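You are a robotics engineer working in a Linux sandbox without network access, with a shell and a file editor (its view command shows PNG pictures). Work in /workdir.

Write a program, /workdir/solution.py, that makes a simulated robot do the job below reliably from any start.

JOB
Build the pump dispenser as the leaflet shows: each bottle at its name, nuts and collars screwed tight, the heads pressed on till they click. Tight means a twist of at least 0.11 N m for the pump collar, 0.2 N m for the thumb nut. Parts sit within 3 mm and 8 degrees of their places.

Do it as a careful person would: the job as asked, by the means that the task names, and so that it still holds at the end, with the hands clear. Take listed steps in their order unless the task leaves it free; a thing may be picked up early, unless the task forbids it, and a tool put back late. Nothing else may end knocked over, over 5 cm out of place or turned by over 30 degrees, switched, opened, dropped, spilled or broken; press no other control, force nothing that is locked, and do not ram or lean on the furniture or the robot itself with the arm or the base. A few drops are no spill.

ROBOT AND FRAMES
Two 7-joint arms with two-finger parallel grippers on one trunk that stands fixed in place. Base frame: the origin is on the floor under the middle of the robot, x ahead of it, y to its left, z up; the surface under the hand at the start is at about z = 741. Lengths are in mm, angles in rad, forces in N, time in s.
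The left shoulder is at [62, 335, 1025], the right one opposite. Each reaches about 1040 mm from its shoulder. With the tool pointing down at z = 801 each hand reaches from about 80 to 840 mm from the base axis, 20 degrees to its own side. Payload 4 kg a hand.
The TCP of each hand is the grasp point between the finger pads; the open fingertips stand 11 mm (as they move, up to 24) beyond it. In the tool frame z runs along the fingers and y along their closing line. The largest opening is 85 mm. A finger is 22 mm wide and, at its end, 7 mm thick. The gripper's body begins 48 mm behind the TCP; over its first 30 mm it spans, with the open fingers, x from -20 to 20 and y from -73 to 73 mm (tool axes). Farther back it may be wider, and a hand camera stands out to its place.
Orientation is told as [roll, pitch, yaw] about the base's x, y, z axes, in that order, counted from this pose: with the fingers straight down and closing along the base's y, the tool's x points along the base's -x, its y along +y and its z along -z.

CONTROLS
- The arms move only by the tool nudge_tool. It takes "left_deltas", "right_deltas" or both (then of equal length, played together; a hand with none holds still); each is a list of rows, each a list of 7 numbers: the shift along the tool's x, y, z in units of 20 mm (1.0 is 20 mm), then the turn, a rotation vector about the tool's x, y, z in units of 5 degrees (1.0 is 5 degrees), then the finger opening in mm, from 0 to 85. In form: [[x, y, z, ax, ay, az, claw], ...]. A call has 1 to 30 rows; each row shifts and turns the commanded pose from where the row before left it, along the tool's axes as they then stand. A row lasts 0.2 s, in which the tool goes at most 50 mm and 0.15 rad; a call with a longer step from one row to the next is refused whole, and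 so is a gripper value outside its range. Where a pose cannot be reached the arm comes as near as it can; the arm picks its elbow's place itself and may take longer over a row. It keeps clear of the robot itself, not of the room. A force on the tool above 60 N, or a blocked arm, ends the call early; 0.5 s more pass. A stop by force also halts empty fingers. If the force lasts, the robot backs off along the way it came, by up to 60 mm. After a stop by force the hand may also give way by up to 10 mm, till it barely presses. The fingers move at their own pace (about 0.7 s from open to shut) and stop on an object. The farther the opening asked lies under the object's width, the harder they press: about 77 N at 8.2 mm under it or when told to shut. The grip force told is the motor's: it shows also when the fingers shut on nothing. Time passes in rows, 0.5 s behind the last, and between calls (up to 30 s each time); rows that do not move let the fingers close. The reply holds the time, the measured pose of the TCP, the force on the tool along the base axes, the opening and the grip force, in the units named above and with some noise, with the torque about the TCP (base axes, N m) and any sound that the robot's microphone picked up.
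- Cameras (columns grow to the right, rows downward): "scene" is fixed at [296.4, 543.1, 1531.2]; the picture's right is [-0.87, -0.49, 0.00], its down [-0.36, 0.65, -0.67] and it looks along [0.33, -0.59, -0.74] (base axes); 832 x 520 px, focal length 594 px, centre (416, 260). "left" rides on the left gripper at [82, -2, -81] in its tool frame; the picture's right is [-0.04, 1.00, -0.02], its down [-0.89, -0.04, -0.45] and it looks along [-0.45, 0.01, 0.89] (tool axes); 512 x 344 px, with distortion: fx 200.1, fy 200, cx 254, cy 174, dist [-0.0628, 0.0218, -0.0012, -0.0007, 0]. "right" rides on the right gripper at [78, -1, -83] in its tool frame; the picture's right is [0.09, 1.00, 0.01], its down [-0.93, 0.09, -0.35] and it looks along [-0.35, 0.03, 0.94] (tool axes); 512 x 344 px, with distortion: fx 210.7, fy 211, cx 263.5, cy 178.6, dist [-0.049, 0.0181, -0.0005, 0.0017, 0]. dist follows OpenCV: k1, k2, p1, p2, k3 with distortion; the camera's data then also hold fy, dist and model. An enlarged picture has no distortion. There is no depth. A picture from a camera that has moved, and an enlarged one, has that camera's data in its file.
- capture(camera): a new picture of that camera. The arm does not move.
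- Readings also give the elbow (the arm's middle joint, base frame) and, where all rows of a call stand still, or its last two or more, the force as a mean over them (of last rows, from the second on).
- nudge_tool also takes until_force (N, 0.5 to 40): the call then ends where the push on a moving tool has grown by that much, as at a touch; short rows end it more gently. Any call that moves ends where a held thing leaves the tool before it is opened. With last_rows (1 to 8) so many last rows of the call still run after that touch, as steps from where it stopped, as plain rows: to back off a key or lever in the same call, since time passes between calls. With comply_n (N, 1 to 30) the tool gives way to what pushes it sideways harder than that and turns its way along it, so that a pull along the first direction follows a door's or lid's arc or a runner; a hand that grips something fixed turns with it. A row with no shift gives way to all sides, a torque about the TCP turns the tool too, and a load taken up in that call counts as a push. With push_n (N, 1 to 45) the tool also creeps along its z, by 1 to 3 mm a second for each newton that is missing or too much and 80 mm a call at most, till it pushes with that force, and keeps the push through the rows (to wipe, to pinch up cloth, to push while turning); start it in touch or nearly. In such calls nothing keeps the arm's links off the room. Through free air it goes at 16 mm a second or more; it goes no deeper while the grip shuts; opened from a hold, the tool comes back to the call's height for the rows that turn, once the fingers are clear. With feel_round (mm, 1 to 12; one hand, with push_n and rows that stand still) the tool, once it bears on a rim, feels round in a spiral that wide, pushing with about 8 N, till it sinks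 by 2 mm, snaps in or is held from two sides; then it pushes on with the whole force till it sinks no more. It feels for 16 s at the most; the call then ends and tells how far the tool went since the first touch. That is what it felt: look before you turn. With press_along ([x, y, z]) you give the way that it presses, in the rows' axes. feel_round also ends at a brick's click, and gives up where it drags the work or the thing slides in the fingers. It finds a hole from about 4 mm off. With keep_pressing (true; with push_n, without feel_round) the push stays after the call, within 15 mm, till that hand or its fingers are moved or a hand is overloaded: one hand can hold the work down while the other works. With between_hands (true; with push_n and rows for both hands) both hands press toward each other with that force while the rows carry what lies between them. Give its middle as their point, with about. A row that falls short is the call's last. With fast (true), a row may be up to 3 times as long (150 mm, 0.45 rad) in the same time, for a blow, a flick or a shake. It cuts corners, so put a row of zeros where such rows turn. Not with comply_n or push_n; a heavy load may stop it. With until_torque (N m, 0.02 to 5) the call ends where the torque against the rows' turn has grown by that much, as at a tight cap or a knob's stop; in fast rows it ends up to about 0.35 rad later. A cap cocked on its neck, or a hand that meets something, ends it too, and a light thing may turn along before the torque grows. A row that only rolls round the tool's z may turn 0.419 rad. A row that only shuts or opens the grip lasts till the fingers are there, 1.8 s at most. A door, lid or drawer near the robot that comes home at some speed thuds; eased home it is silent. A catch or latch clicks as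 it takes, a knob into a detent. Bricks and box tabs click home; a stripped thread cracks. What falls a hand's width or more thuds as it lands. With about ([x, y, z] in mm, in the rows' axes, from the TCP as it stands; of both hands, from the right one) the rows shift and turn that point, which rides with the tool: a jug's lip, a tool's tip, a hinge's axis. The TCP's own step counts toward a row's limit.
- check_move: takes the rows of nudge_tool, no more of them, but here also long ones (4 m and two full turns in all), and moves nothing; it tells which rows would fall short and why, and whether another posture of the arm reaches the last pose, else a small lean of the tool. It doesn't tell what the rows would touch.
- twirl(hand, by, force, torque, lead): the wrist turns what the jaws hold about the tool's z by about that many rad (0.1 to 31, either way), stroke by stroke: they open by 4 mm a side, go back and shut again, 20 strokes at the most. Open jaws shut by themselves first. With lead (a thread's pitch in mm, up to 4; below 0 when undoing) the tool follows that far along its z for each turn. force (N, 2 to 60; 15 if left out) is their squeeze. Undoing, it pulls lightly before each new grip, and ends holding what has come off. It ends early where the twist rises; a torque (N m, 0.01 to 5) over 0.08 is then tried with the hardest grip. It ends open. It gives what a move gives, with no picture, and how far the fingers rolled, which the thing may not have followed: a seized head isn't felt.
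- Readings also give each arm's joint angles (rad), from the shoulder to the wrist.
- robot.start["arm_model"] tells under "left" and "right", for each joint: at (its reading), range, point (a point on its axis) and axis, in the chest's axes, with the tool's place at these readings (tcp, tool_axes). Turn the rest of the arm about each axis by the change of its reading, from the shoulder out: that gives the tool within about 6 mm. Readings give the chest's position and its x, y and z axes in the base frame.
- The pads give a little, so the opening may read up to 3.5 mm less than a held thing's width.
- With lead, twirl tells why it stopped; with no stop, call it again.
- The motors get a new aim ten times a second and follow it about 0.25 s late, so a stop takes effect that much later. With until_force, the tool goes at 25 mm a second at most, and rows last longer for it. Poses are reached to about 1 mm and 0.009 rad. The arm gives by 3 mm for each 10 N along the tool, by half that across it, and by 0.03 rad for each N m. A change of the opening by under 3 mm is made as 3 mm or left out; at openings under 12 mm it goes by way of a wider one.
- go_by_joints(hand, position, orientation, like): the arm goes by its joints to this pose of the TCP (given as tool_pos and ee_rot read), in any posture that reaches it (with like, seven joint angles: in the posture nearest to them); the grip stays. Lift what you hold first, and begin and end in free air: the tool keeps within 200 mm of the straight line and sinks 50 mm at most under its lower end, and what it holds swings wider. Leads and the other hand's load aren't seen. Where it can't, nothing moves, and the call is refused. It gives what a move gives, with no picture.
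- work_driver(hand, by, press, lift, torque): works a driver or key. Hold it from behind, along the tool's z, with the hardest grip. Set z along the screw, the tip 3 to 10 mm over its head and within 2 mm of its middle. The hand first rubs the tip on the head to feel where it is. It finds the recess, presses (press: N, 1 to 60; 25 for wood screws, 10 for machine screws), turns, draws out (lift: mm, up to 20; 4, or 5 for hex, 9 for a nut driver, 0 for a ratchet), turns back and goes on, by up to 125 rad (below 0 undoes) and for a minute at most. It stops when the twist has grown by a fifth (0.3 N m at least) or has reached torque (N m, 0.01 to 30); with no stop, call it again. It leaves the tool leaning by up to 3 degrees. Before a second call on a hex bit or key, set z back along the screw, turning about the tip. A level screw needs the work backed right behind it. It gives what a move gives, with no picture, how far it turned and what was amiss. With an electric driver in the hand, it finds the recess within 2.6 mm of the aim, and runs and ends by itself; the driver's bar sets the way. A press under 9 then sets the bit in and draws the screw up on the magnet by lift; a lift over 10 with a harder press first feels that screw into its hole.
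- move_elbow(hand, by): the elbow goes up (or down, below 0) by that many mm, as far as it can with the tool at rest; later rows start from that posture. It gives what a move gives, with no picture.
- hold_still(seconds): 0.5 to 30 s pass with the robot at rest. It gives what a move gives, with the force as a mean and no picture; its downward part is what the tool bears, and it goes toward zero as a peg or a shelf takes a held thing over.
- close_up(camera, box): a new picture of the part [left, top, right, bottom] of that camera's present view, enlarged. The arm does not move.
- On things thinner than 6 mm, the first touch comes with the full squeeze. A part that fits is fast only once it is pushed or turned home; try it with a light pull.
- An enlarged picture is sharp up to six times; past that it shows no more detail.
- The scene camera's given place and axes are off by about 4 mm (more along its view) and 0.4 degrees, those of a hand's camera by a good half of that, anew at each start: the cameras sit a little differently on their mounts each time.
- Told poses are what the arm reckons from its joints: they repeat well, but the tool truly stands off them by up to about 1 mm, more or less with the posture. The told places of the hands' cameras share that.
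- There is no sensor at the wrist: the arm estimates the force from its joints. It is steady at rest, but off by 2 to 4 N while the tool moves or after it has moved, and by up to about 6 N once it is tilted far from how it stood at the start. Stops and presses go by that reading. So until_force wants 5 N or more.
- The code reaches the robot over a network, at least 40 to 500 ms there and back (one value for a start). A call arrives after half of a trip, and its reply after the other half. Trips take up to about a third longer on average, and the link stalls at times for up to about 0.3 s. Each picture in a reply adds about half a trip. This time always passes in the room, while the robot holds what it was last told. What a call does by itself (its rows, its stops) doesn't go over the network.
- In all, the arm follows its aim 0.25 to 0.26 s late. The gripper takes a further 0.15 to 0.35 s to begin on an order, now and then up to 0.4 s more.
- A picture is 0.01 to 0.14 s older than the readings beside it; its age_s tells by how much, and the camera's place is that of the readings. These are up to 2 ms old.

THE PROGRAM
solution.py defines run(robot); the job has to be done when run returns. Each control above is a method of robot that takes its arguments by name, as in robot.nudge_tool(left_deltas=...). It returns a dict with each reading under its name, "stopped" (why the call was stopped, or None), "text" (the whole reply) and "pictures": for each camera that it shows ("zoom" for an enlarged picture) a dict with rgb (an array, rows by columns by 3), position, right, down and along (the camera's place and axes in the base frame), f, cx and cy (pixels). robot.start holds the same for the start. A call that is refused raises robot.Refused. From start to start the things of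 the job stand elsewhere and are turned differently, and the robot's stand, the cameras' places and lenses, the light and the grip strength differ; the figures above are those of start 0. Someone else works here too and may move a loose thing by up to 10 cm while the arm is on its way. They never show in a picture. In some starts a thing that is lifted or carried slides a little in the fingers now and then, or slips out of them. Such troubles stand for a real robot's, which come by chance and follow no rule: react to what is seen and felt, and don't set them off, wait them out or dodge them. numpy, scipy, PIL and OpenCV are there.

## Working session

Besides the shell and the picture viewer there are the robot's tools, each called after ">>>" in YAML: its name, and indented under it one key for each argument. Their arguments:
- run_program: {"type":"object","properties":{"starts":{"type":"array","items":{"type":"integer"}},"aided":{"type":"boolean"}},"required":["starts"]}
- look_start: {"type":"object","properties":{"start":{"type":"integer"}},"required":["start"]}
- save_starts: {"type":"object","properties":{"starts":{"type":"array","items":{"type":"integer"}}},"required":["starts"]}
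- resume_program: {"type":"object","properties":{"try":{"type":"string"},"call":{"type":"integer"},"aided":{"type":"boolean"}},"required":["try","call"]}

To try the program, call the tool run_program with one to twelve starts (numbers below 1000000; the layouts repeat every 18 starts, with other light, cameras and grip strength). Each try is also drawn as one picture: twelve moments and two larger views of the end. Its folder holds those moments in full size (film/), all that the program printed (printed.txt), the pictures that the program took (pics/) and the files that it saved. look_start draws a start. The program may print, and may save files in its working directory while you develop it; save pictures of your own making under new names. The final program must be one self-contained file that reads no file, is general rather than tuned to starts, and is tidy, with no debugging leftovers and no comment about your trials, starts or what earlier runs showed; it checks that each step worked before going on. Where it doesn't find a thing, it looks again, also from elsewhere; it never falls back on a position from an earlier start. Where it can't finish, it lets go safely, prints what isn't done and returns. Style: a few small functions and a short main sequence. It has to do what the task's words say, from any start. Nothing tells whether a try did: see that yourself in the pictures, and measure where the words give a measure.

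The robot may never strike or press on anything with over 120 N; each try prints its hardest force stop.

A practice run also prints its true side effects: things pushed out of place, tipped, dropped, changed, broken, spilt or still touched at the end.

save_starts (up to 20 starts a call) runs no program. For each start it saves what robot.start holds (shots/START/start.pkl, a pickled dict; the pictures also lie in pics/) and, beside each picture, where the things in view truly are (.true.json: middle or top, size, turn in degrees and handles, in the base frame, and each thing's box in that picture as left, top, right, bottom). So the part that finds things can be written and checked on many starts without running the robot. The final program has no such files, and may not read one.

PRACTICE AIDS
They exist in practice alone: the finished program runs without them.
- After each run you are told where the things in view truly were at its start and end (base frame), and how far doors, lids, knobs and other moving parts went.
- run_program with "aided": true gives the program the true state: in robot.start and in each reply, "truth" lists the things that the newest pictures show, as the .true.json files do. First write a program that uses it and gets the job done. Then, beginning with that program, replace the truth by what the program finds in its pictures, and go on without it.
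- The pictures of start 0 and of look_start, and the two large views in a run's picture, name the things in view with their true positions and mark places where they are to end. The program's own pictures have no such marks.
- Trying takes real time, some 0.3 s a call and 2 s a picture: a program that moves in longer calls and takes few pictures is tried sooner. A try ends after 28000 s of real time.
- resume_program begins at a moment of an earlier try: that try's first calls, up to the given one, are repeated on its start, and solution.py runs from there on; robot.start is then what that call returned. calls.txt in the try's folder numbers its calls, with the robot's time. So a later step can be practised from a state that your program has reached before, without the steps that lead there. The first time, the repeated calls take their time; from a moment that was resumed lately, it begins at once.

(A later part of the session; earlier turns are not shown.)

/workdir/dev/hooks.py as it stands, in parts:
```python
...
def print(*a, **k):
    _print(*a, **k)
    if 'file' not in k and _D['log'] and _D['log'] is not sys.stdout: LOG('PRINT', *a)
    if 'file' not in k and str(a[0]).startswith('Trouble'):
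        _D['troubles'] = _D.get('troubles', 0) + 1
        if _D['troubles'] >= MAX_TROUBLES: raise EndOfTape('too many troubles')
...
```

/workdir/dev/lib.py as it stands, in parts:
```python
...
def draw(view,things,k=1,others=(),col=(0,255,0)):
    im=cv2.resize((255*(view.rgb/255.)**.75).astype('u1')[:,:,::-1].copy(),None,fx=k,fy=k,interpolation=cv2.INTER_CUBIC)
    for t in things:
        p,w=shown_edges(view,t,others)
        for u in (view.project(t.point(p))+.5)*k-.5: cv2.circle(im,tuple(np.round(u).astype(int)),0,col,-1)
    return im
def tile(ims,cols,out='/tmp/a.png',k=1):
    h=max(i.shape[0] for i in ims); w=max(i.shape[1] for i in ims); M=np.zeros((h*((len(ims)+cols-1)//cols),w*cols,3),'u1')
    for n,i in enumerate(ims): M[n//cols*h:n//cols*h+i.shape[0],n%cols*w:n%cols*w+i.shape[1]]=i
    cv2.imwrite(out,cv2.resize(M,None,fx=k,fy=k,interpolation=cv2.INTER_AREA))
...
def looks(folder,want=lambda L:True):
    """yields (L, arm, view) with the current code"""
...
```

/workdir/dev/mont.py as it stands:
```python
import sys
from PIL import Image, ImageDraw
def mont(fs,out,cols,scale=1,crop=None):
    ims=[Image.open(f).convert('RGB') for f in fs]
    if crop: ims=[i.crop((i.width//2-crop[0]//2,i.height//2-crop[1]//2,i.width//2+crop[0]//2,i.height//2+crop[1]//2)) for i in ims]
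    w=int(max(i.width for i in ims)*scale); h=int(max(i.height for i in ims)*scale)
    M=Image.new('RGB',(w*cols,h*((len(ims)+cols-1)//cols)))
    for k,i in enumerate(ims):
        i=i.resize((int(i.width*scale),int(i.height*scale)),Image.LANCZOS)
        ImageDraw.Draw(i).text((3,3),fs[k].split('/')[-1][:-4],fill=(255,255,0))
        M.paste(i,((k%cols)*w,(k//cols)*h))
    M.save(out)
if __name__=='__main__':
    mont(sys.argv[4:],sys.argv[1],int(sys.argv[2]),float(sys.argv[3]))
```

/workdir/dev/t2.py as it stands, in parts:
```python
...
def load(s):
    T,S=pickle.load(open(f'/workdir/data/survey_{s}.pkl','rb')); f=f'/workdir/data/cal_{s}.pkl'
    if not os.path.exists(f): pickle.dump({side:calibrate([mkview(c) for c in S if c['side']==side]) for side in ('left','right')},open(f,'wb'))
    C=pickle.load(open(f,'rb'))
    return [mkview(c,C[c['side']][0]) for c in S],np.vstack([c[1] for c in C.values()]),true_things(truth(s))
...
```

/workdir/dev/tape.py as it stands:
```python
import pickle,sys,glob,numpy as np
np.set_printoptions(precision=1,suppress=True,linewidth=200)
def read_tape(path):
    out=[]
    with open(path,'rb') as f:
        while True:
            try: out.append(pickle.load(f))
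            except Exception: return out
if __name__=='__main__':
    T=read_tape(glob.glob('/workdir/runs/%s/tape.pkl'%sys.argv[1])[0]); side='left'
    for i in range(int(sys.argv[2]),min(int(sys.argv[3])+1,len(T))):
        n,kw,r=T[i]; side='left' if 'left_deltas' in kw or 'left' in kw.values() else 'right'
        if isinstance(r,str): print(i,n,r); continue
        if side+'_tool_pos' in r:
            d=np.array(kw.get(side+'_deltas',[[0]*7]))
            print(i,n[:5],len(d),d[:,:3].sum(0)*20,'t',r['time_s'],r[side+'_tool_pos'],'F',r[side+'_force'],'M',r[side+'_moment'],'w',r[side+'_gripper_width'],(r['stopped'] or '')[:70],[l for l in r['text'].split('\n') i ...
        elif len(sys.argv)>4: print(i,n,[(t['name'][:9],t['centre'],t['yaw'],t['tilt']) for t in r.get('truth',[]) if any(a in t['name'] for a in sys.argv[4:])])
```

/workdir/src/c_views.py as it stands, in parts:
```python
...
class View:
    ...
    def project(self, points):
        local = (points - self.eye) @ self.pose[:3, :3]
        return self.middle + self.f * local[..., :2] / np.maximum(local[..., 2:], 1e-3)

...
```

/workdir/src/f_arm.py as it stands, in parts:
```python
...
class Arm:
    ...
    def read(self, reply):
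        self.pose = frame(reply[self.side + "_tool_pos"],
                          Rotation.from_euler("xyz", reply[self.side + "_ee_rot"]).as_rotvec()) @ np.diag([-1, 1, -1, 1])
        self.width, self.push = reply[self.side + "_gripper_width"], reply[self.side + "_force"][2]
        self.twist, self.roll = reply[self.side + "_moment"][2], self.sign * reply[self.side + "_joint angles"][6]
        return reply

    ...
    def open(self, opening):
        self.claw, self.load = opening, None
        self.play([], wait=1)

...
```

```bash
cd /workdir && grep -v 'true in\|find\|PICK_UP\|STEADY' runs/029_start4/log.txt | sed -n '/FIT_PART nut 1/,$p' | grep -v '  see \|  hand \|shut' | cut -c1-220
```

```text
 129  299.6 FIT_PART nut 1 nut -116
 134  316.1    feel False off [ 0.6  0.2 -0.1] push 1.6
 139  323.5 INSERT left nut 1 -116
 147  341.4    feel False off [ 0.1 -1.1  5.7] push 7.2
 149  345.1 SCREW_DOWN nut 1 -116
 153  356.8    feel True off [-0.1 -0.  29.6] push -0.1
 159  367.9    nudges [+4 z785.8 F6] [+4 z785.8 F13] [+4 z785.7 F20] [+4 z785.5 F27]
 161  372.5    feel False off [-0.2 -0.3  1.1] push 0.6
 164  447.2    twirl 0.08 rolled 15.551 z 902.3  
 166  516.9    twirl 0.08 rolled 15.533 z 897.6  
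 168  566.8    twirl 0.08 rolled 8.325 z 897.4 he twist at the wrist rose to the torque asked for 
 169  569.8 TIGHTEN left
 184  590.6    nudges 0.23 0.11 0.30 0.19 0.45 0.63 0.66 0.41 0.50 0.43 0.54 0.61 0.59
 184  590.6   -> True
 191  600.2    nudges [-6 z785.5 F15] [-3 z785.6 F8]
 192  600.2 FIT_PART nut 2 nut 116
 197  614.7    feel False off [-0.2  0.2 -1.2] push 1.7
 201  621.0 PRINT Trouble: the nut is no longer held
 201  621.0 WITHDRAW
 203  624.4 FIT_PART nut 2 nut 116
 203  624.4 SURVEY right
 206  635.1 TRUTH thumb nut [569.0, -90.0, 753.0] yaw -98.0 tilt 0
 226  680.7    feel False off [ 0.4 -0.3 -0.7] push 0.0
 231  688.6 INSERT right nut 2 116
 237  701.0    feel True off [ 0.4 -0.5  5.2] push 0.3
 239  704.2 SCREW_DOWN nut 2 116
 243  716.3    feel True off [ 0.4 -0.3 29.2] push 0.5
 249  726.2    nudges [+4 z785.4 F6] [+4 z785.3 F12] [+4 z785.3 F17] [+4 z785.3 F23]
 251  730.9    feel False off [0.7 0.2 0.2] push -1.7
 254  798.2    twirl 0.08 rolled 15.359 z 900.3  
 256  869.2    twirl 0.08 rolled 15.533 z 896.8  
 258  920.0    twirl 0.08 rolled 8.587 z 900.2 he twist at the wrist rose to the torque asked for 
 259  924.0 TIGHTEN right
 267  935.7    nudges 0.59 0.53 0.39 0.63 0.72 0.62
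 267  935.7   -> True
 274  944.6    nudges [-5 z785.5 F14] [-3 z785.6 F8]
 275  944.6 FIT_PART pump 1 pump -60
 280  957.6    feel False off [0.3 0.3 0.1] push -0.7
 283  963.6 INSERT right pump 1 -60
 291  982.9    feel False off [1.5 1.4 4.4] push 3.0
 295  988.8 FIT_PART pump 2 pump 0
 299  998.5    feel False off [-0.3 -0.5  0.5] push -1.5
 303 1006.2 INSERT right pump 2 0
 310 1023.8    feel False off [-0.1 -0.5  3.8] push 3.9
 314 1029.5 FIT_PART pump 3 pump 60
 318 1038.7    feel False off [-0.1  0.7  0.2] push -0.8
 323 1048.0 INSERT right pump 3 60
 331 1067.2    feel False off [-0.4  0.1  2.9] push 1.1
 335 1072.5 FIT_PART collar 1 collar -60
 339 1082.9    feel False off [ 0.4 -0.5 -0.2] push -3.6
 344 1090.8 INSERT right collar 1 -60
 350 1102.8    feel True off [ 1.1 -0.   9.5] push -1.4
 351 1120.8    round ['the right tool went since the first touch: [-0.1, -0.7, -0.2]']
 353 1124.4 SCREW_DOWN collar 1 -60
 356 1135.0    feel True off [ 0.2 -0.2 29.3] push -2.0
 362 1146.3    nudges [+4 z785.4 F5] [+4 z785.4 F12] [+4 z785.3 F18] [+4 z785.2 F24]
 364 1150.8    feel False off [ 0.2 -0.7  0.1] push 0.9
 366 1219.2    twirl 0.08 rolled 15.359 z 907.2  
 368 1242.6    twirl 0.08 rolled 2.147 z 903.9 he twist at the wrist rose to the torque asked for 
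 369 1245.5 TIGHTEN left
 377 1257.1    nudges -0.06 0.00 -0.05 1.03 0.97 0.87
 377 1257.1   -> True
 385 1267.8    nudges [-5 z785.6 F13] [-3 z785.7 F8] [-3 z785.7 F3]
 386 1267.8 FIT_PART collar 2 collar 0
 391 1283.5    feel False off [0.6 0.2 0.6] push -2.5
 396 1291.2 INSERT right collar 2 0
 403 1306.2    feel False off [-0.8 -1.   3.4] push 1.6
 405 1310.1 SCREW_DOWN collar 2 0
 409 1324.3    feel True off [-0.4  0.5 30.3] push 2.1
 415 1335.7    nudges [+4 z785.2 F7] [+4 z785.2 F13] [+4 z785.0 F19] [+4 z785.0 F24]
 417 1340.2    feel False off [-0.3 -0.5 -0.4] push -2.4
 420 1408.7    twirl 0.08 rolled 15.533 z 905.6  
 422 1431.6    twirl 0.08 rolled 1.606 z 903.3 he twist at the wrist rose to the torque asked for 
 423 1434.1 TIGHTEN right
 431 1446.3    nudges 0.22 0.47 0.31 0.83 0.90 0.78
 431 1446.3   -> True
 439 1457.6    nudges [-5 z785.0 F14] [-3 z785.1 F10] [-3 z785.1 F5]
 440 1457.6 FIT_PART collar 3 collar 60
 445 1474.3    feel False off [ 0.2  0.  -0.8] push -2.0
 449 1480.9 INSERT right collar 3 60
 455 1492.8    feel False off [-0.  -0.3  2.7] push -1.0
 457 1496.0 SCREW_DOWN collar 3 60
 461 1508.9    feel True off [ 1.1  1.6 30.5] push 1.9
 467 1519.8    nudges [+4 z785.3 F6] [+4 z785.3 F12] [+4 z785.1 F17] [+4 z785.1 F23]
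 469 1524.4    feel False off [ 0.8 -0.2 -1.1] push -1.7
 472 1592.8    twirl 0.08 rolled 15.359 z 905.5  
 474 1615.1    twirl 0.08 rolled 1.71 z 902.2 he twist at the wrist rose to the torque asked for 
 475 1618.0 TIGHTEN right
 482 1628.5    nudges 0.13 0.13 0.91 1.00 0.92
 482 1628.5   -> True
 490 1639.0    nudges [-5 z785.1 F15] [-3 z785.2 F9] [-3 z785.2 F5]
 491 1639.0 FIT_PART head 1 head -60
 497 1657.5    feel False off [-0.1  0.2 -0.3] push 1.4
 502 1664.6 INSERT left head 1 -60
 510 1677.6    feel False off [ 0.8 -0.8  4.2] push 5.7
 512 1680.3    nudges [+4 z939.3 F9]
 512 1680.3    ! nudge_tool None ['heard: snap']
 517 1686.9    nudges [+4 z934.7 F9 SNAP] [-3 z934.6 F5]
 517 1686.9 FIT_PART head 2 head 0
 522 1701.4    feel False off [-0.2 -0.2 -0.1] push -1.4
 525 1705.4 INSERT right head 2 0
 533 1719.5    feel True off [0.9 0.5 9.8] push -2.4
 534 1727.8    round ['the right tool went since the first touch: [0.1, 1.5, -4.8]']
 534 1727.8    ! nudge_tool stopped in row 2 (right hand): it sank and bears again, or is held from two sides; the commanded pose is now the measured one ['heard: snap']
 545 1743.0    nudges [+4 z936.2 F2] [+4 z935.7 F6] [+4 z935.5 F10] [+4 z935.4 F14] [+4 z935.3 F18] [+4 z935.4 F23] [+4 z935.4 F27] [+4 z935.2 F32] [+4 z935.2 F37] [+4 z935.1 F42]
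 545 1743.0    ! nudge_tool stopped in row 3 (right hand): the arm was blocked; the commanded pose is now the measured one []
 545 1743.0 PRINT Trouble: stopped in row 3 (right hand): the arm was blocked; the commanded pose is now the measured one
 545 1743.0 WITHDRAW
 546 1744.9    ! nudge_tool None ['heard: pop']
 546 1744.9 FIT_PART head 2 head 0
 546 1744.9 INSERT right head 2 0
 554 1756.3    feel True off [ 0.7 -0.  10.4] push -1.2
 555 1763.1    round ['the right tool went since the first touch: [1.7, 2.1, -5.0]']
 555 1763.1    ! nudge_tool stopped in row 2 (right hand): it sank and bears again, or is held from two sides; the commanded pose is now the measured one []
 558 1767.7    nudges [+4 z939.1 F2] [+4 z937.8 F5]
 558 1767.7    ! nudge_tool None ['heard: snap']
 562 1773.4    nudges [+4 z935.9 F7 SNAP]
 562 1773.4 FIT_PART head 3 head 60
 566 1782.9    feel False off [-0.4  0.2 -0.3] push -0.9
 571 1790.3 INSERT right head 3 60
 579 1803.7    feel False off [0.5 0.7 3.2] push 3.4
 581 1806.2    nudges [+4 z938.1 F6]
 581 1806.2    ! nudge_tool None ['heard: snap']
 585 1812.1    nudges [+4 z934.0 F5 SNAP]
 585 1812.1 PARK
 585 1812.1 WITHDRAW
 587 1817.9 PRINT The dispenser is built.
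 587 1817.9 END real 2704
```

View /workdir/runs/029_start4/film.png

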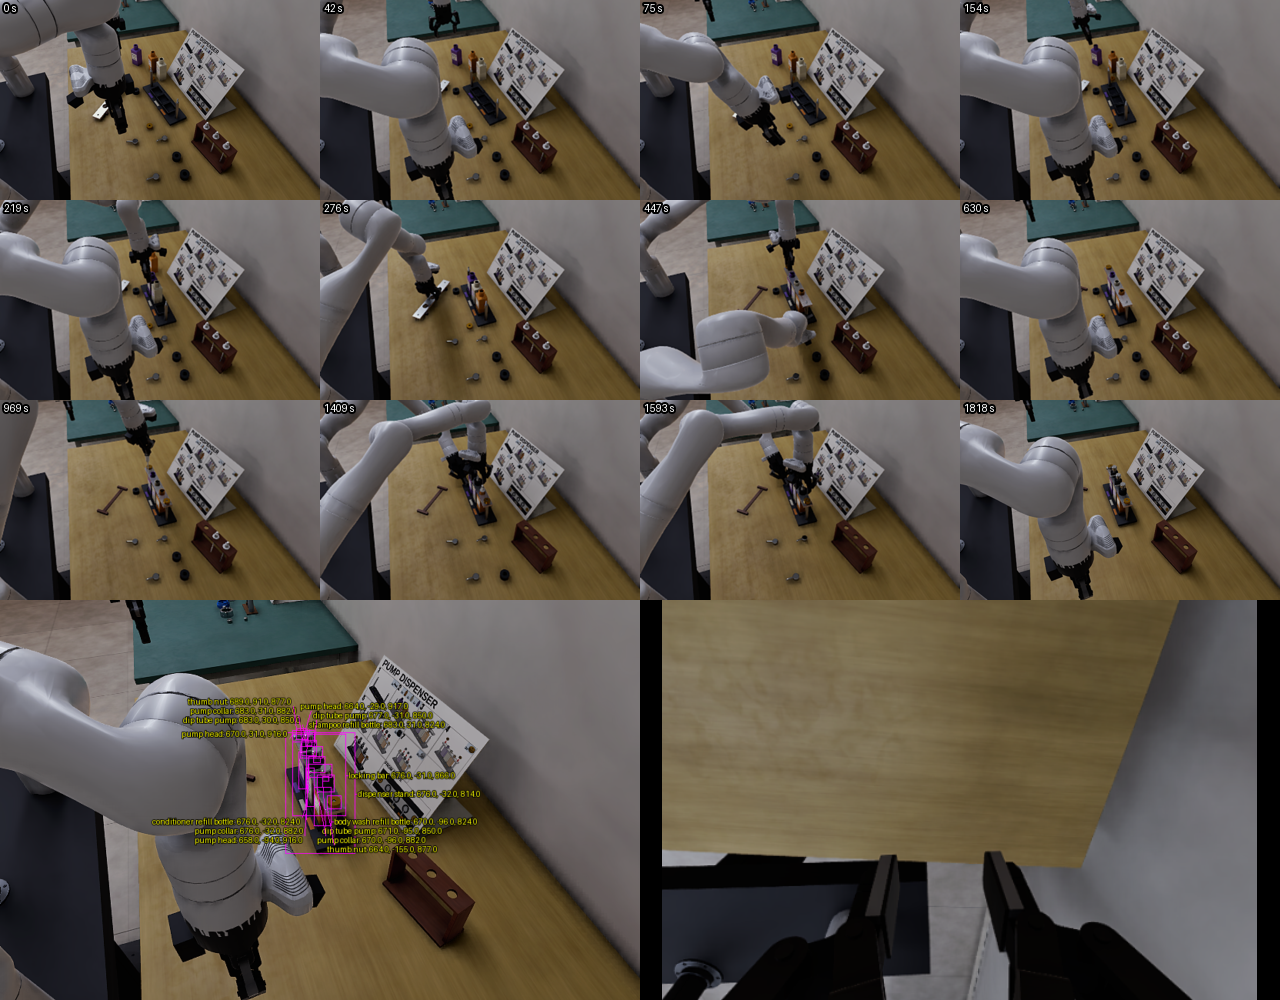

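```bash
cd /workdir; grep -n 'TRUTH\|PRINT\|round\|nudges [0-9-]\|  hand ' runs/029_start1/log.txt | sed -n '1,75p' | cut -c1-170
```

```text
21:  61  146.4    hand bottle shift [0.5 0.3 0.2] turn [0.2 0.1 0. ] share 0.77
22:  61  146.4    hand bottle shift [ 1.4  0.4 -0.9] turn [-0.5 -1.  -0.1] share 0.79
33:  80  179.2    hand bottle shift [ 0.5  0.2 -0.2] turn [0.2 0.5 0. ] share 0.84
34:  80  179.2    hand bottle shift [ 0.7  0.2 -0.4] turn [0.1 0.4 0. ] share 0.86
45:  98  210.3    hand bottle shift [ 0.3  0.5 -0.3] turn [0.3 0.3 0.1] share 0.81
46:  98  210.3    hand bottle shift [ 1.1  0.4 -1.2] turn [ 0.4 -0.  -0. ] share 0.87
57: 117  243.3    hand bar shift [-0.   0.3  1.6] turn [ 0.  -1.2  0.1] share 0.98
58: 117  243.3    hand bar shift [-0.   0.3  1.9] turn [ 0.  -1.6  0.2] share 0.96
70: 135  276.7 PRINT Trouble: the nut is no longer held
80: 166  334.4    hand nut shift [0.5 0.4 0.2] turn [-0.   0.1 -0. ] share 0.57
81: 166  334.4    hand nut shift [-1.6  0.4  3.9] turn [-0.1  1.1 -0. ] share 0.73
89: 182  365.1 TRUTH thumb nut [648.0, 58.0, 865.0] yaw -103.0 tilt 180
97: 203  540.0    nudges 0.26 0.32 0.38 0.45 0.52 0.41 0.64 0.66 0.55
108: 222  570.5    hand nut shift [-0.2 -0.1  0.1] turn [-0.   0.2 -0. ] share 0.85
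109: 222  570.5    hand nut shift [-0.7 -0.1  0.7] turn [-0.  1. -0.] share 0.89
125: 267  793.7    nudges 0.19 0.12 0.08 0.02 0.06 0.00 0.22 0.29 0.39 0.41 0.49 0.56 0.34 0.54 0.54 0.69
136: 288  828.7    hand pump shift [-0.1 -0.  -0.1] turn [ 0.1 -0.1  0. ] share 0.71
137: 288  828.7    hand pump shift [3.7 0.1 0.4] turn [ 0.2 -1.9  0.1] share 0.63
149: 309  865.7    hand pump shift [ 0.2  0.3 -0.1] turn [-0.1  0.7 -0. ] share 0.68
150: 309  865.7    hand pump shift [ 1.1  0.3 -1.8] turn [-0.1  0.9 -0. ] share 0.72
162: 328  898.9    hand pump shift [ 0.   0.1 -0. ] turn [ 0.1 -0.   0. ] share 0.72
163: 328  898.9    hand pump shift [ 1.7  0.1 -3.5] turn [ 0.1 -0.1  0. ] share 0.75
176: 349  931.3    hand collar shift [-0.8  0.7  0.7] turn [-0.  -0.4 -0. ] share 0.85
177: 349  931.3    hand collar shift [-1.3  0.6  1.4] turn [-0.  -0.8 -0. ] share 0.89
192: 379 1062.3    nudges 0.35 1.03 1.30 1.47
195: 386 1070.0 TRUTH thumb nut [661.0, 58.0, 860.0] yaw 82.0 tilt 180
204: 399 1093.5    hand collar shift [-1.   0.2 -0.1] turn [-0.1 -0.2 -0. ] share 0.81
205: 399 1093.5    hand collar shift [-1.5  0.2  0.3] turn [-0.   0.2 -0. ] share 0.86
220: 431 1228.8    nudges 0.08 0.61 0.81 0.84
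231: 451 1259.2    hand collar shift [-1.3  0.1  0.4] turn [-0.  -0.4 -0. ] share 0.80
232: 451 1259.2    hand collar shift [-1.8  0.1  1.1] turn [ 0.  -0.8  0. ] share 0.82
247: 482 1393.0    nudges 0.46 1.16 1.15 1.05
258: 503 1426.2    hand head shift [-0.1  0.2 -0.2] turn [-0. -0.  0.] share 0.57
259: 503 1426.2    hand head shift [ 2.1  0.3 -3.7] turn [ 0.   7.5 -0. ] share 0.72
264: 510 1450.7    round ['the left tool went since the first touch: [7.3, -1.2, -1.9]']
265: 513 1453.8    hand head shift [ 0.  -0.1 -0.3] turn [ 0.  -0.3 -0. ] share 0.57
266: 513 1453.8    hand head shift [ 0.9 -0.  -1.7] turn [ 0. -1. -0.] share 0.64
271: 520 1478.2    round ['the left tool went since the first touch: [7.7, 2.5, -1.8]']
273: 524 1482.3    hand head shift [-0.1 -0.2 -0.3] turn [ 0.  -0.2  0. ] share 0.68
274: 524 1482.3    hand head shift [ 3.2 -0.3 -5. ] turn [0.  2.  0.1] share 0.76
279: 531 1506.7    round ['the left tool went since the first touch: [0.0, -0.1, -1.1]']
280: 534 1509.7    hand head shift [ 0.1  0.2 -0.1] turn [ 0.  -0.2 -0. ] share 0.64
281: 534 1509.7    hand head shift [ 1.   0.2 -1.4] turn [ 0.  -0.1 -0. ] share 0.66
286: 541 1533.9    round ['the left tool went since the first touch: [5.5, 2.8, -2.1]']
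288: 545 1537.9    hand head shift [ 0.3 -0.3 -0. ] turn [ 0.  -0.2  0. ] share 0.61
289: 545 1537.9    hand head shift [ 1.4 -0.3 -1.5] turn [0.  0.2 0. ] share 0.71
294: 552 1562.3    round ['the left tool went since the first touch: [1.4, -7.4, -1.6]']
295: 555 1565.2    hand head shift [ 0.1  0.2 -0.1] turn [ 0.  -0.1 -0. ] share 0.61
296: 555 1565.2    hand head shift [ 1.5  0.1 -2.1] turn [ 0.  1. -0.] share 0.77
301: 562 1589.3    round ['the left tool went since the first touch: [5.3, 2.6, -2.3]']
303: 564 1591.2 PRINT Trouble: the head 1 does not go into its place
307: 567 1595.0    hand head shift [-0.1  0.3 -0. ] turn [ 0.   0.1 -0. ] share 0.75
308: 567 1595.0    hand head shift [-1.   0.3  1.2] turn [ 0.  -0.4 -0. ] share 0.69
313: 574 1619.0    round ['the left tool went since the first touch: [0.6, -1.0, -2.0]']
314: 577 1621.8 TRUTH dispenser stand [664.0, -36.0, 805.0] yaw -70.0 tilt 0
315: 577 1621.8 TRUTH shampoo refill bottle [645.0, 15.0, 813.0] yaw -70.0 tilt 0
316: 577 1621.8 TRUTH dip tube pump [644.0, 15.0, 836.0] yaw -22.0 tilt 0
317: 577 1621.8 TRUTH conditioner refill bottle [664.0, -37.0, 813.0] yaw -71.0 tilt 0
318: 577 1621.8 TRUTH dip tube pump [664.0, -36.0, 836.0] yaw -32.0 tilt 0
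319: 577 1621.8 TRUTH locking bar [664.0, -37.0, 850.0] yaw 110.0 tilt 0
320: 577 1621.8 TRUTH pump collar [664.0, -37.0, 864.0] yaw 70.0 tilt 0
321: 577 1621.8 TRUTH pump collar [645.0, 15.0, 864.0] yaw 56.0 tilt 0
322: 577 1621.8 TRUTH thumb nut [627.0, 65.0, 860.0] yaw 85.0 tilt 180
323: 577 1621.8    hand head shift [-0.1 -0.2 -0.1] turn [0.  0.1 0. ] share 0.75
324: 577 1621.8    hand head shift [-2.4  0.   2.7] turn [ 0.  -2.3 -0. ] share 0.63
327: 578 1621.8 PRINT Trouble: the bar 1 is not where it was
333: 601 1673.6    hand head shift [-0.1  0.1 -0.1] turn [0. 0. 0.] share 0.71
334: 601 1673.6    hand head shift [-1.5  0.2  1.7] turn [ 0.  -1.3 -0. ] share 0.69
340: 628 1705.2    hand head shift [-0.   0.1  0.2] turn [-0.   0.3 -0. ] share 0.67
341: 628 1705.2    hand head shift [-0.2 -0.2  0.9] turn [ 0.   2.3 -0. ] share 0.80
347: 655 1737.0    hand head shift [-0.2  0.1  0.2] turn [ 0.   0.4 -0. ] share 0.73
348: 655 1737.0    hand head shift [-1.2  0.   1.7] turn [ 0.   0.9 -0. ] share 0.77
354: 681 1767.9    hand head shift [-0.3  0.3  0.2] turn [-0.   0.5 -0. ] share 0.70
355: 681 1767.9    hand head shift [ 0.6  0.2 -0.8] turn [-0.   2.8  0.1] share 0.75
361: 709 1800.7    hand head shift [-0.6  0.3  0. ] turn [-0.   0.5  0. ] share 0.66
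```

```bash
cd /workdir && sed -n '/FIT_PART head 1/,$p' runs/029_start1/log.txt | head -70 | cut -c1-210
```

```text
 491 1401.6 FIT_PART head 1 head -60
 491 1401.6 PICK_UP head 1 left side70 tilt10
 494 1411.8    see head@[721.7 172.1 743.8] y-108.6 l0.0 moved [-0.4 -0.6  0. ] -2.2 share 0.83
 496 1415.4    feel False off [-0.4 -0.5  0.1] push -0.4
 499 1419.6    shut 21.2 at [718.9 174.5 771.3] roll 0.5
 501 1421.7 INSERT left head 1 -60
 503 1426.2    hand head shift [-0.1  0.2 -0.2] turn [-0. -0.  0.] share 0.57
 503 1426.2    hand head shift [ 2.1  0.3 -3.7] turn [ 0.   7.5 -0. ] share 0.72
 503 1426.2       true in tool [-9.7  4.2  7.3] yaw -68 tilt 0
 504 1426.2    see bar@[688.2 -51.4 844.4] y-78.0 l0.0 moved [-1.2 -0.8  0. ] -0.3 share 0.82
 505 1426.2    see collar@[677.2   3.1 854.8] y12.0 l0.0 moved [0.5 0.1 0. ] 0.0 share 0.69
 509 1433.4    feel True off [ 0.1 -0.5 11.1] push -0.4
 510 1450.7    round ['the left tool went since the first touch: [7.3, -1.2, -1.9]']
 513 1453.8    hand head shift [ 0.  -0.1 -0.3] turn [ 0.  -0.3 -0. ] share 0.57
 513 1453.8    hand head shift [ 0.9 -0.  -1.7] turn [ 0. -1. -0.] share 0.64
 513 1453.8       true in tool [-9.9  4.5  7.5] yaw -68 tilt 8
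 514 1453.8    see bar@[686.7 -48.  844.4] y-77.6 l0.0 moved [-2.   3.3  0. ] 0.4 share 0.71
 515 1453.8    see collar@[676.1   3.9 854.8] y12.4 l0.0 moved [ 1.3 -2.4  0. ] 0.0 share 0.70
 519 1461.0    feel True off [ 0.8  0.1 11.6] push 0.9
 520 1478.2    round ['the left tool went since the first touch: [7.7, 2.5, -1.8]']
 524 1482.3    nudges [-3 z919.9 F6]
 524 1482.3    hand head shift [-0.1 -0.2 -0.3] turn [ 0.  -0.2  0. ] share 0.68
 524 1482.3    hand head shift [ 3.2 -0.3 -5. ] turn [0.  2.  0.1] share 0.76
 524 1482.3       true in tool [-10.5   4.2   7.5] yaw -68 tilt 7
 525 1482.3    see bar@[688.  -45.3 844.4] y-78.5 l0.0 moved [0.  5.1 0. ] -0.9 share 0.74
 526 1482.3    see collar@[677.8   6.8 854.8] y11.5 l0.0 moved [ 0.9 -2.4  0. ] 0.0 share 0.75
 530 1489.4    feel True off [ 0.5 -0.4 11.8] push 0.2
 531 1506.7    round ['the left tool went since the first touch: [0.0, -0.1, -1.1]']
 534 1509.7    hand head shift [ 0.1  0.2 -0.1] turn [ 0.  -0.2 -0. ] share 0.64
 534 1509.7    hand head shift [ 1.   0.2 -1.4] turn [ 0.  -0.1 -0. ] share 0.66
 534 1509.7       true in tool [-9.7  4.6  7.3] yaw -68 tilt 7
 535 1509.7    see bar@[686.4 -48.1 844.4] y-77.6 l0.0 moved [-2.5 -0.4  0. ] 0.9 share 0.70
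 536 1509.7    see collar@[675.4   8.  854.8] y12.4 l0.0 moved [0.9 1.7 0. ] 0.0 share 0.70
 540 1516.6    feel True off [-0.2 -0.5 11.8] push 0.7
 541 1533.9    round ['the left tool went since the first touch: [5.5, 2.8, -2.1]']
 545 1537.9    nudges [-3 z919.9 F5]
 545 1537.9    hand head shift [ 0.3 -0.3 -0. ] turn [ 0.  -0.2  0. ] share 0.61
 545 1537.9    hand head shift [ 1.4 -0.3 -1.5] turn [0.  0.2 0. ] share 0.71
 545 1537.9       true in tool [-10.1   4.    8. ] yaw -69 tilt 7
 546 1537.9    see bar@[685.1 -42.7 844.4] y-77.4 l0.0 moved [-2.2  3.7  0. ] 0.2 share 0.67
 547 1537.9    see collar@[674.   11.5 854.8] y12.6 l0.0 moved [ 1.  -0.1  0. ] 0.0 share 0.74
 551 1545.0    feel True off [ 0.7 -0.1 12.1] push 1.1
 552 1562.3    round ['the left tool went since the first touch: [1.4, -7.4, -1.6]']
 555 1565.2    hand head shift [ 0.1  0.2 -0.1] turn [ 0.  -0.1 -0. ] share 0.61
 555 1565.2    hand head shift [ 1.5  0.1 -2.1] turn [ 0.  1. -0.] share 0.77
 555 1565.2       true in tool [-10.2   3.9   7.8] yaw -69 tilt 7
 556 1565.2    see bar@[680.5 -43.8 844.4] y-76.1 l0.0 moved [-5.6 -1.   0. ] 1.4 share 0.63
 557 1565.2    see collar@[668.4   9.1 854.8] y13.9 l0.0 moved [ 1.2 -1.1  0. ] 0.0 share 0.65
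 561 1572.0    feel True off [-0.2  0.3 14.4] push 0.4
 562 1589.3    round ['the left tool went since the first touch: [5.3, 2.6, -2.3]']
 564 1591.2    nudges [-3 z919.9 F6]
 564 1591.2 PRINT Trouble: the head 1 does not go into its place
 564 1591.2 WITHDRAW
 565 1592.9 FIT_PART head 1 head -60
 565 1592.9 INSERT left head 1 -60
 567 1595.0    hand head shift [-0.1  0.3 -0. ] turn [ 0.   0.1 -0. ] share 0.75
 567 1595.0    hand head shift [-1.   0.3  1.2] turn [ 0.  -0.4 -0. ] share 0.69
 567 1595.0       true in tool [-10.2   4.4   7. ] yaw -69 tilt 7
 568 1595.0    see bar@[678.7 -41.9 844.4] y-75.6 l0.0 moved [-3.  3.  0.] 0.5 share 0.73
 569 1595.0    see collar@[665.9  11.  854.8] y14.4 l0.0 moved [ 1.  -0.9  0. ] 0.0 share 0.75
 573 1601.7    feel True off [ 0.  -0.1 14.3] push -0.2
 574 1619.0    round ['the left tool went since the first touch: [0.6, -1.0, -2.0]']
 577 1621.8 TRUTH dispenser stand [664.0, -36.0, 805.0] yaw -70.0 tilt 0
 577 1621.8 TRUTH shampoo refill bottle [645.0, 15.0, 813.0] yaw -70.0 tilt 0
 577 1621.8 TRUTH dip tube pump [644.0, 15.0, 836.0] yaw -22.0 tilt 0
 577 1621.8 TRUTH conditioner refill bottle [664.0, -37.0, 813.0] yaw -71.0 tilt 0
 577 1621.8 TRUTH dip tube pump [664.0, -36.0, 836.0] yaw -32.0 tilt 0
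 577 1621.8 TRUTH locking bar [664.0, -37.0, 850.0] yaw 110.0 tilt 0
 577 1621.8 TRUTH pump collar [664.0, -37.0, 864.0] yaw 70.0 tilt 0
 577 1621.8 TRUTH pump collar [645.0, 15.0, 864.0] yaw 56.0 tilt 0
```

```bash
cd /workdir && sed -n '64,84p' runs/029_start1/log.txt | cut -c1-230; python3 dev/tape.py 029_start1 128 138; python3 dev/tape.py 029_start4 195 203 nut;  python3 dev/mont.py /tmp/m.png 4 0.95 runs/029_start1/dbg/0503_*.jpg runs/029_start1/dbg/0166_*.jpg runs/029_start4/dbg/*hand_head.jpg  runs/029_start4/dbg/*slid_head.jpg; grep -A2 'hand head' runs/029_start4/log.txt | cut -c1-150
```

```text
 126  257.8 PICK_UP nut 1 left side15 tilt0
 128  264.8    see nut@[684.3 139.4 743.8] y0.0 l0.0 moved [-0.3 -0.5  0. ] 0.0 share 0.87
 130  269.4    feel False off [ 0.   0.4 -0.5] push -0.1
 132  272.2    shut 24.5 at [684.3 139.8 769.5] roll -0.7
 134  274.3 INSERT left nut 1 -116
 135  276.7    ! nudge_tool stopped in row 9 (left hand): the held thing left the tool; the commanded pose is now the measured one ['heard: thud']
 135  276.7 PRINT Trouble: the nut is no longer held
 135  276.7 WITHDRAW
 137  279.6 FIT_PART nut 1 nut -116
 137  279.6 SURVEY left
 155  312.8    find nut@[740.4 125.3 743.8] y0.0 l0.0 0.61 | nut@[526.6  43.1 743.8] y0.0 l0.0 0.21 |
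 155  312.8 PICK_UP nut 1 left side-15 tilt10
 157  319.7    see nut@[741.4 125.2 743.8] y0.0 l0.0 moved [ 1.  -0.1  0. ] 0.0 share 0.76
 159  324.5    feel False off [ 0.7 -0.   0.4] push 0.3
 162  328.5    shut 24.5 at [738.3 125.9 770.6] roll -0.4
 164  330.6 INSERT left nut 1 -116
 166  334.4    hand nut shift [0.5 0.4 0.2] turn [-0.   0.1 -0. ] share 0.57
 166  334.4    hand nut shift [-1.6  0.4  3.9] turn [-0.1  1.1 -0. ] share 0.73
 166  334.4       true in tool [0.6 0.3 9.2] yaw -79 tilt 179
 167  334.4    see bar@[685.4 -44.  844.4] y-69.3 l0.0 moved [ 0.6 -1.5  0. ] -0.1 share 0.43
 171  341.4    feel False off [0.2 1.2 1.1] push 2.2
129 nudge 7 [30.7  1.2 46.3] t 267.2 [683.8, 138.6, 799.1] F [0.4, -0.1, 0.0] M [-0.04, 0.03, 0.1] w 41.2  
130 nudge 8 [ 0.6 -0.6 29.7] t 269.4 [684.3, 139.8, 768.9] F [-0.6, 0.0, -0.1] M [-0.08, -0.2, 0.08] w 41.2  
131 nudge 3 [-0.2  0.4 -0.5] t 270.7 [684.3, 139.7, 769.4] F [-0.6, 0.0, 0.0] M [-0.09, -0.18, 0.08] w 41.2  
132 nudge 1 [0. 0. 0.] t 272.2 [684.3, 139.8, 769.5] F [-1.4, -0.5, -0.1] M [0.01, -0.31, 0.08] w 24.5  
133 nudge 1 [0. 0. 0.] t 273.0 [684.3, 139.8, 769.5] F [-1.3, -0.6, 0.1] M [0.02, -0.25, 0.08] w 24.5  
134 nudge 3 [ -0.    0.1 -21. ] t 274.3 [684.2, 139.7, 791.2] F [-0.2, -0.4, -0.7] M [-0.05, -0.12, 0.0] w 24.5  
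135 nudge 17 [ -64.7   68.6 -109.9] t 276.7 [643.8, 97.3, 901.5] F [-0.4, 0.4, -0.1] M [-0.09, -0.1, 0.05] w 0.0 stopped in row 9 (left hand): the held thing left the tool; the comman ['heard: thud']
136 nudge 1 [0. 0. 0.] t 278.2 [643.8, 97.0, 901.7] F [-0.3, 0.4, -1.0] M [-0.06, -0.13, 0.03] w 41.2  
137 nudge 4 [  0.2  -0.1 -35. ] t 279.6 [643.5, 97.5, 936.5] F [-1.1, -0.8, -0.8] M [0.05, -0.15, -0.01] w 41.2  
138 nudge 22 [-215.5   83.5  -83.5] t 284.7 [443.7, 293.3, 1020.5] F [-0.4, 0.5, -0.3] M [-0.21, -0.02, -0.09] w 85.1  
195 close_up [('thumb nut', [581.0, -157.0, 753.0], -98.0, 0), ('thumb nut', [677.0, 92.0, 877.0], -103.0, 0)]
196 nudge 2 [24.3  1.5 23.8] t 612.2 [575.3, -153.1, 804.3] F [-0.5, 1.1, -0.3] M [-0.22, 0.27, -0.06] w 45.2  
197 nudge 8 [-10.3  -1.1  29.5] t 614.7 [576.3, -152.4, 771.8] F [0.2, 1.5, 1.7] M [-0.32, 0.17, 0.04] w 45.2  
198 nudge 3 [ 0.7  0.  -1.1] t 616.2 [576.6, -152.6, 774.0] F [-0.5, 1.7, 1.2] M [-0.23, 0.1, -0.05] w 45.2  
199 nudge 3 [-0.4  0.1  0.9] t 617.7 [576.2, -152.7, 772.3] F [-1.5, 1.6, 0.9] M [-0.25, 0.13, 0.0] w 45.2  
200 nudge 1 [0. 0. 0.] t 619.9 [576.3, -152.8, 772.6] F [-1.4, 1.6, 0.9] M [-0.26, 0.13, -0.01] w 0.0  
201 nudge 1 [0. 0. 0.] t 621.0 [576.3, -152.8, 772.6] F [-1.5, 1.6, 0.9] M [-0.24, 0.13, -0.02] w 0.0  
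202 nudge 1 [0. 0. 0.] t 622.7 [576.2, -152.8, 772.6] F [-1.4, 1.5, 0.8] M [-0.24, 0.13, -0.01] w 45.2  
203 nudge 4 [ 11.8   0.1 -32.9] t 624.4 [576.4, -152.6, 807.9] F [-0.5, 0.0, -0.3] M [-0.16, 0.03, -0.05] w 45.2  
 504 1668.5    hand head shift [0.2 0.1 0.3] turn [-0.   0.1  0. ] share 0.58
 504 1668.5    hand head shift [-6.8  0.3  9.4] turn [-0.  -2.7 -0.1] share 0.56
 504 1668.5       true in tool [-12.6   4.3   6.8] yaw -69 tilt 0
 505 1668.5    see bar@[676.1 -31.1 860.4] y84.2 l0.0 moved [-2.1  1.5  0. ] 0.1 share 0.82
--
 527 1710.2    hand head shift [ 0.1 -0.   0.2] turn [-0.   0.3  0.1] share 0.53
 527 1710.2    hand head shift [ 2.2  0.4 -2.5] turn [0.  4.8 0. ] share 0.76
 527 1710.2       true in tool [-13.8  -5.2   6.5] yaw -110 tilt 0
 528 1710.2    see bar@[677.9 -26.8 860.4] y84.2 l0.0 moved [1.6 7.2 0. ] -0.0 share 0.77
--
 548 1747.2    hand head shift [-0.1  0.2 -0. ] turn [0.  0.2 0.1] share 0.76
 548 1747.2    hand head shift [-0.1  0.2  0. ] turn [-0.   0.7  0.1] share 0.80
 548 1747.2       true in tool [-13.2  -4.9   6.4] yaw -110 tilt 4
 549 1747.2    see bar@[676.5 -36.8 860.4] y84.2 l0.0 moved [-1.6 -4.4  0. ] -0.0 share 0.71
--
 573 1794.4    hand head shift [-0.1  0.7 -0.2] turn [-0.   0.1  0.2] share 0.79
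 573 1794.4    hand head shift [ 0.9  0.7 -1.4] turn [0.  0.8 0.1] share 0.77
 573 1794.4       true in tool [-14.1  -2.3   7.4] yaw -100 tilt 0
 574 1794.4    see bar@[677.  -32.5 860.4] y84.2 l0.0 moved [-1.6 -1.1  0. ] 0.0 share 0.84
```

View /tmp/m.png

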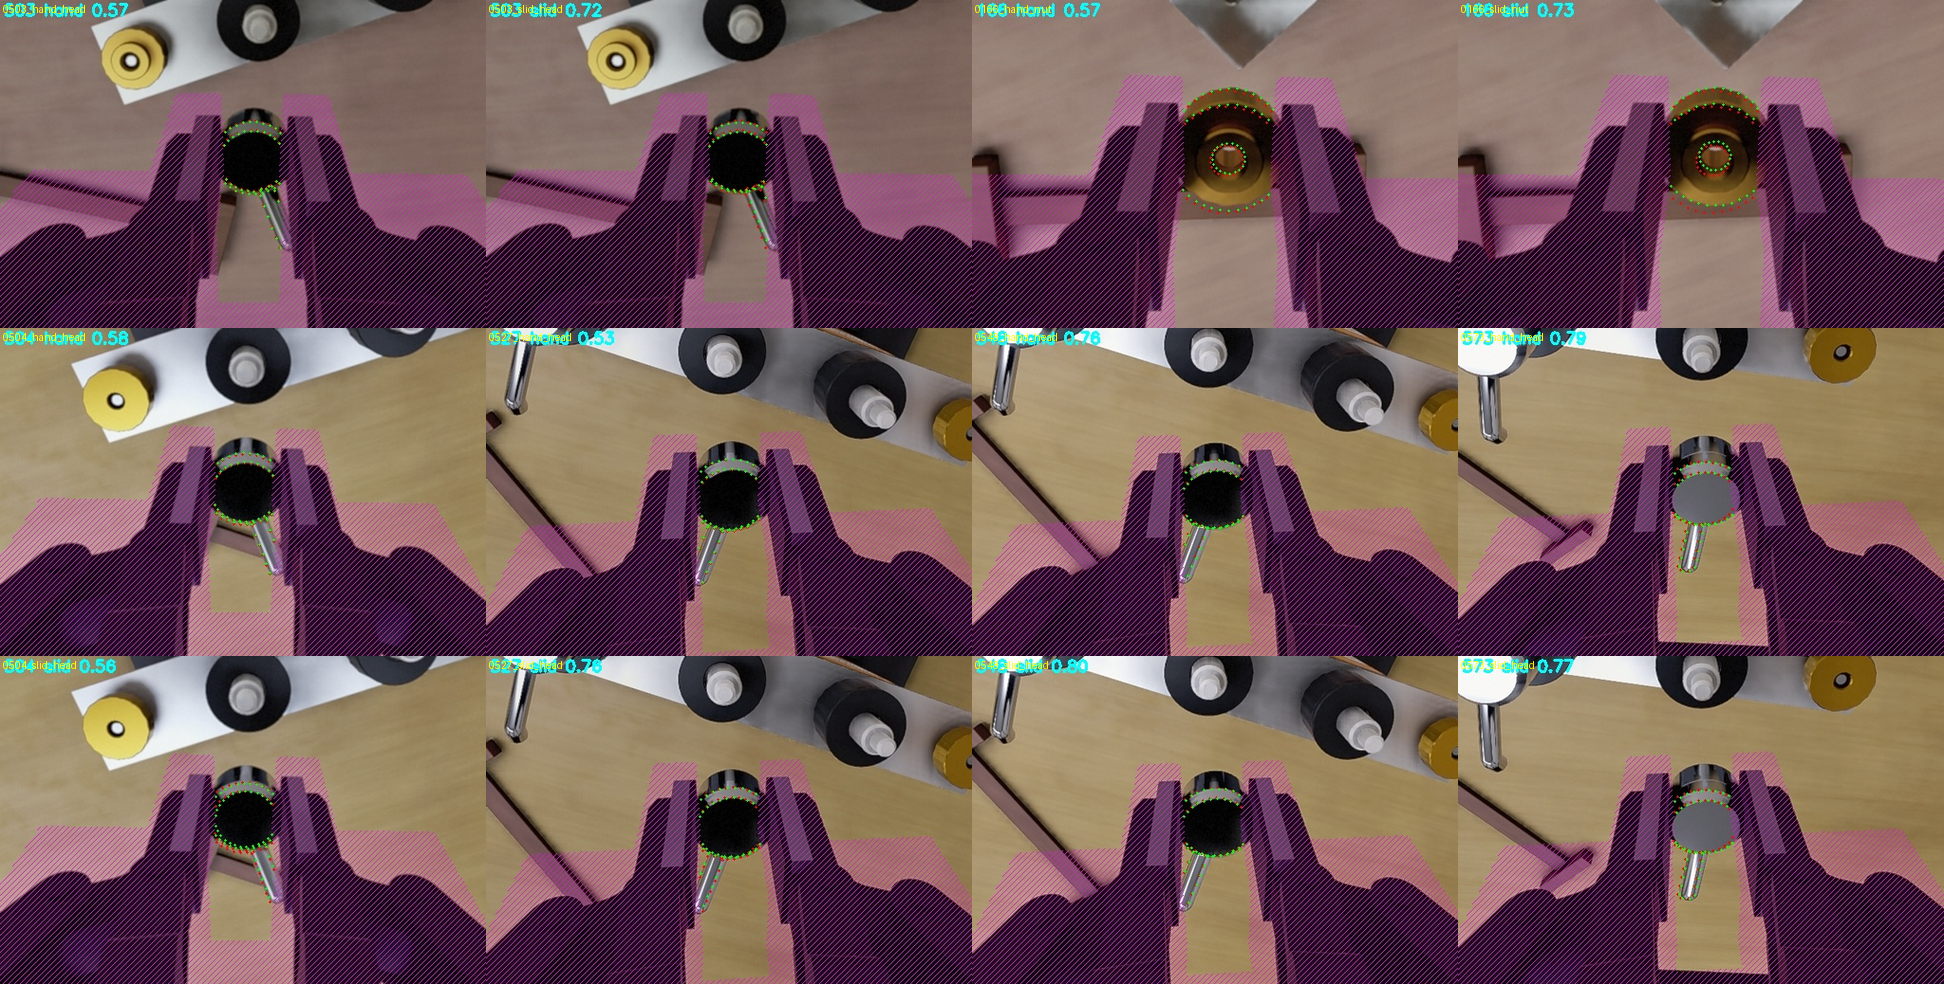

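```bash
cd /workdir
python3 - <<'E'
import json,glob,collections
c=collections.Counter()
for f in glob.glob('/workdir/shots/*/pics/*scene*.true.json'):
    for t in json.load(open(f)):
        if t['tilt']>2: c[(t['name'],t['tilt'])]+=1
print(c)
E
cp -r src /tmp/src_029; ls runs/029_start1/pics | tail -3; python3 - <<'E'
exec(open('/workdir/dev/lib.py').read())
ims=[]
for L,a,v in looks('029_start4',lambda L:L['n'] in (504,527,573,517,585,495)):
    t=[a.held] if a.load else [t for t in L['things'].values() if t.kind=='head']
    c=(v.project(L['args'][0])*3).astype(int)
    ims.append(draw(v,t,3)[max(c[1]-300,0):c[1]+400,max(c[0]-330,0):c[0]+330])
tile(ims,3)
E
```

```text
792_zoom.png
793_zoom.json
793_zoom.pngTraceback (most recent call last):
  File "<stdin>", line 5, in <module>
TypeError: string indices must be integers, not 'str'
```

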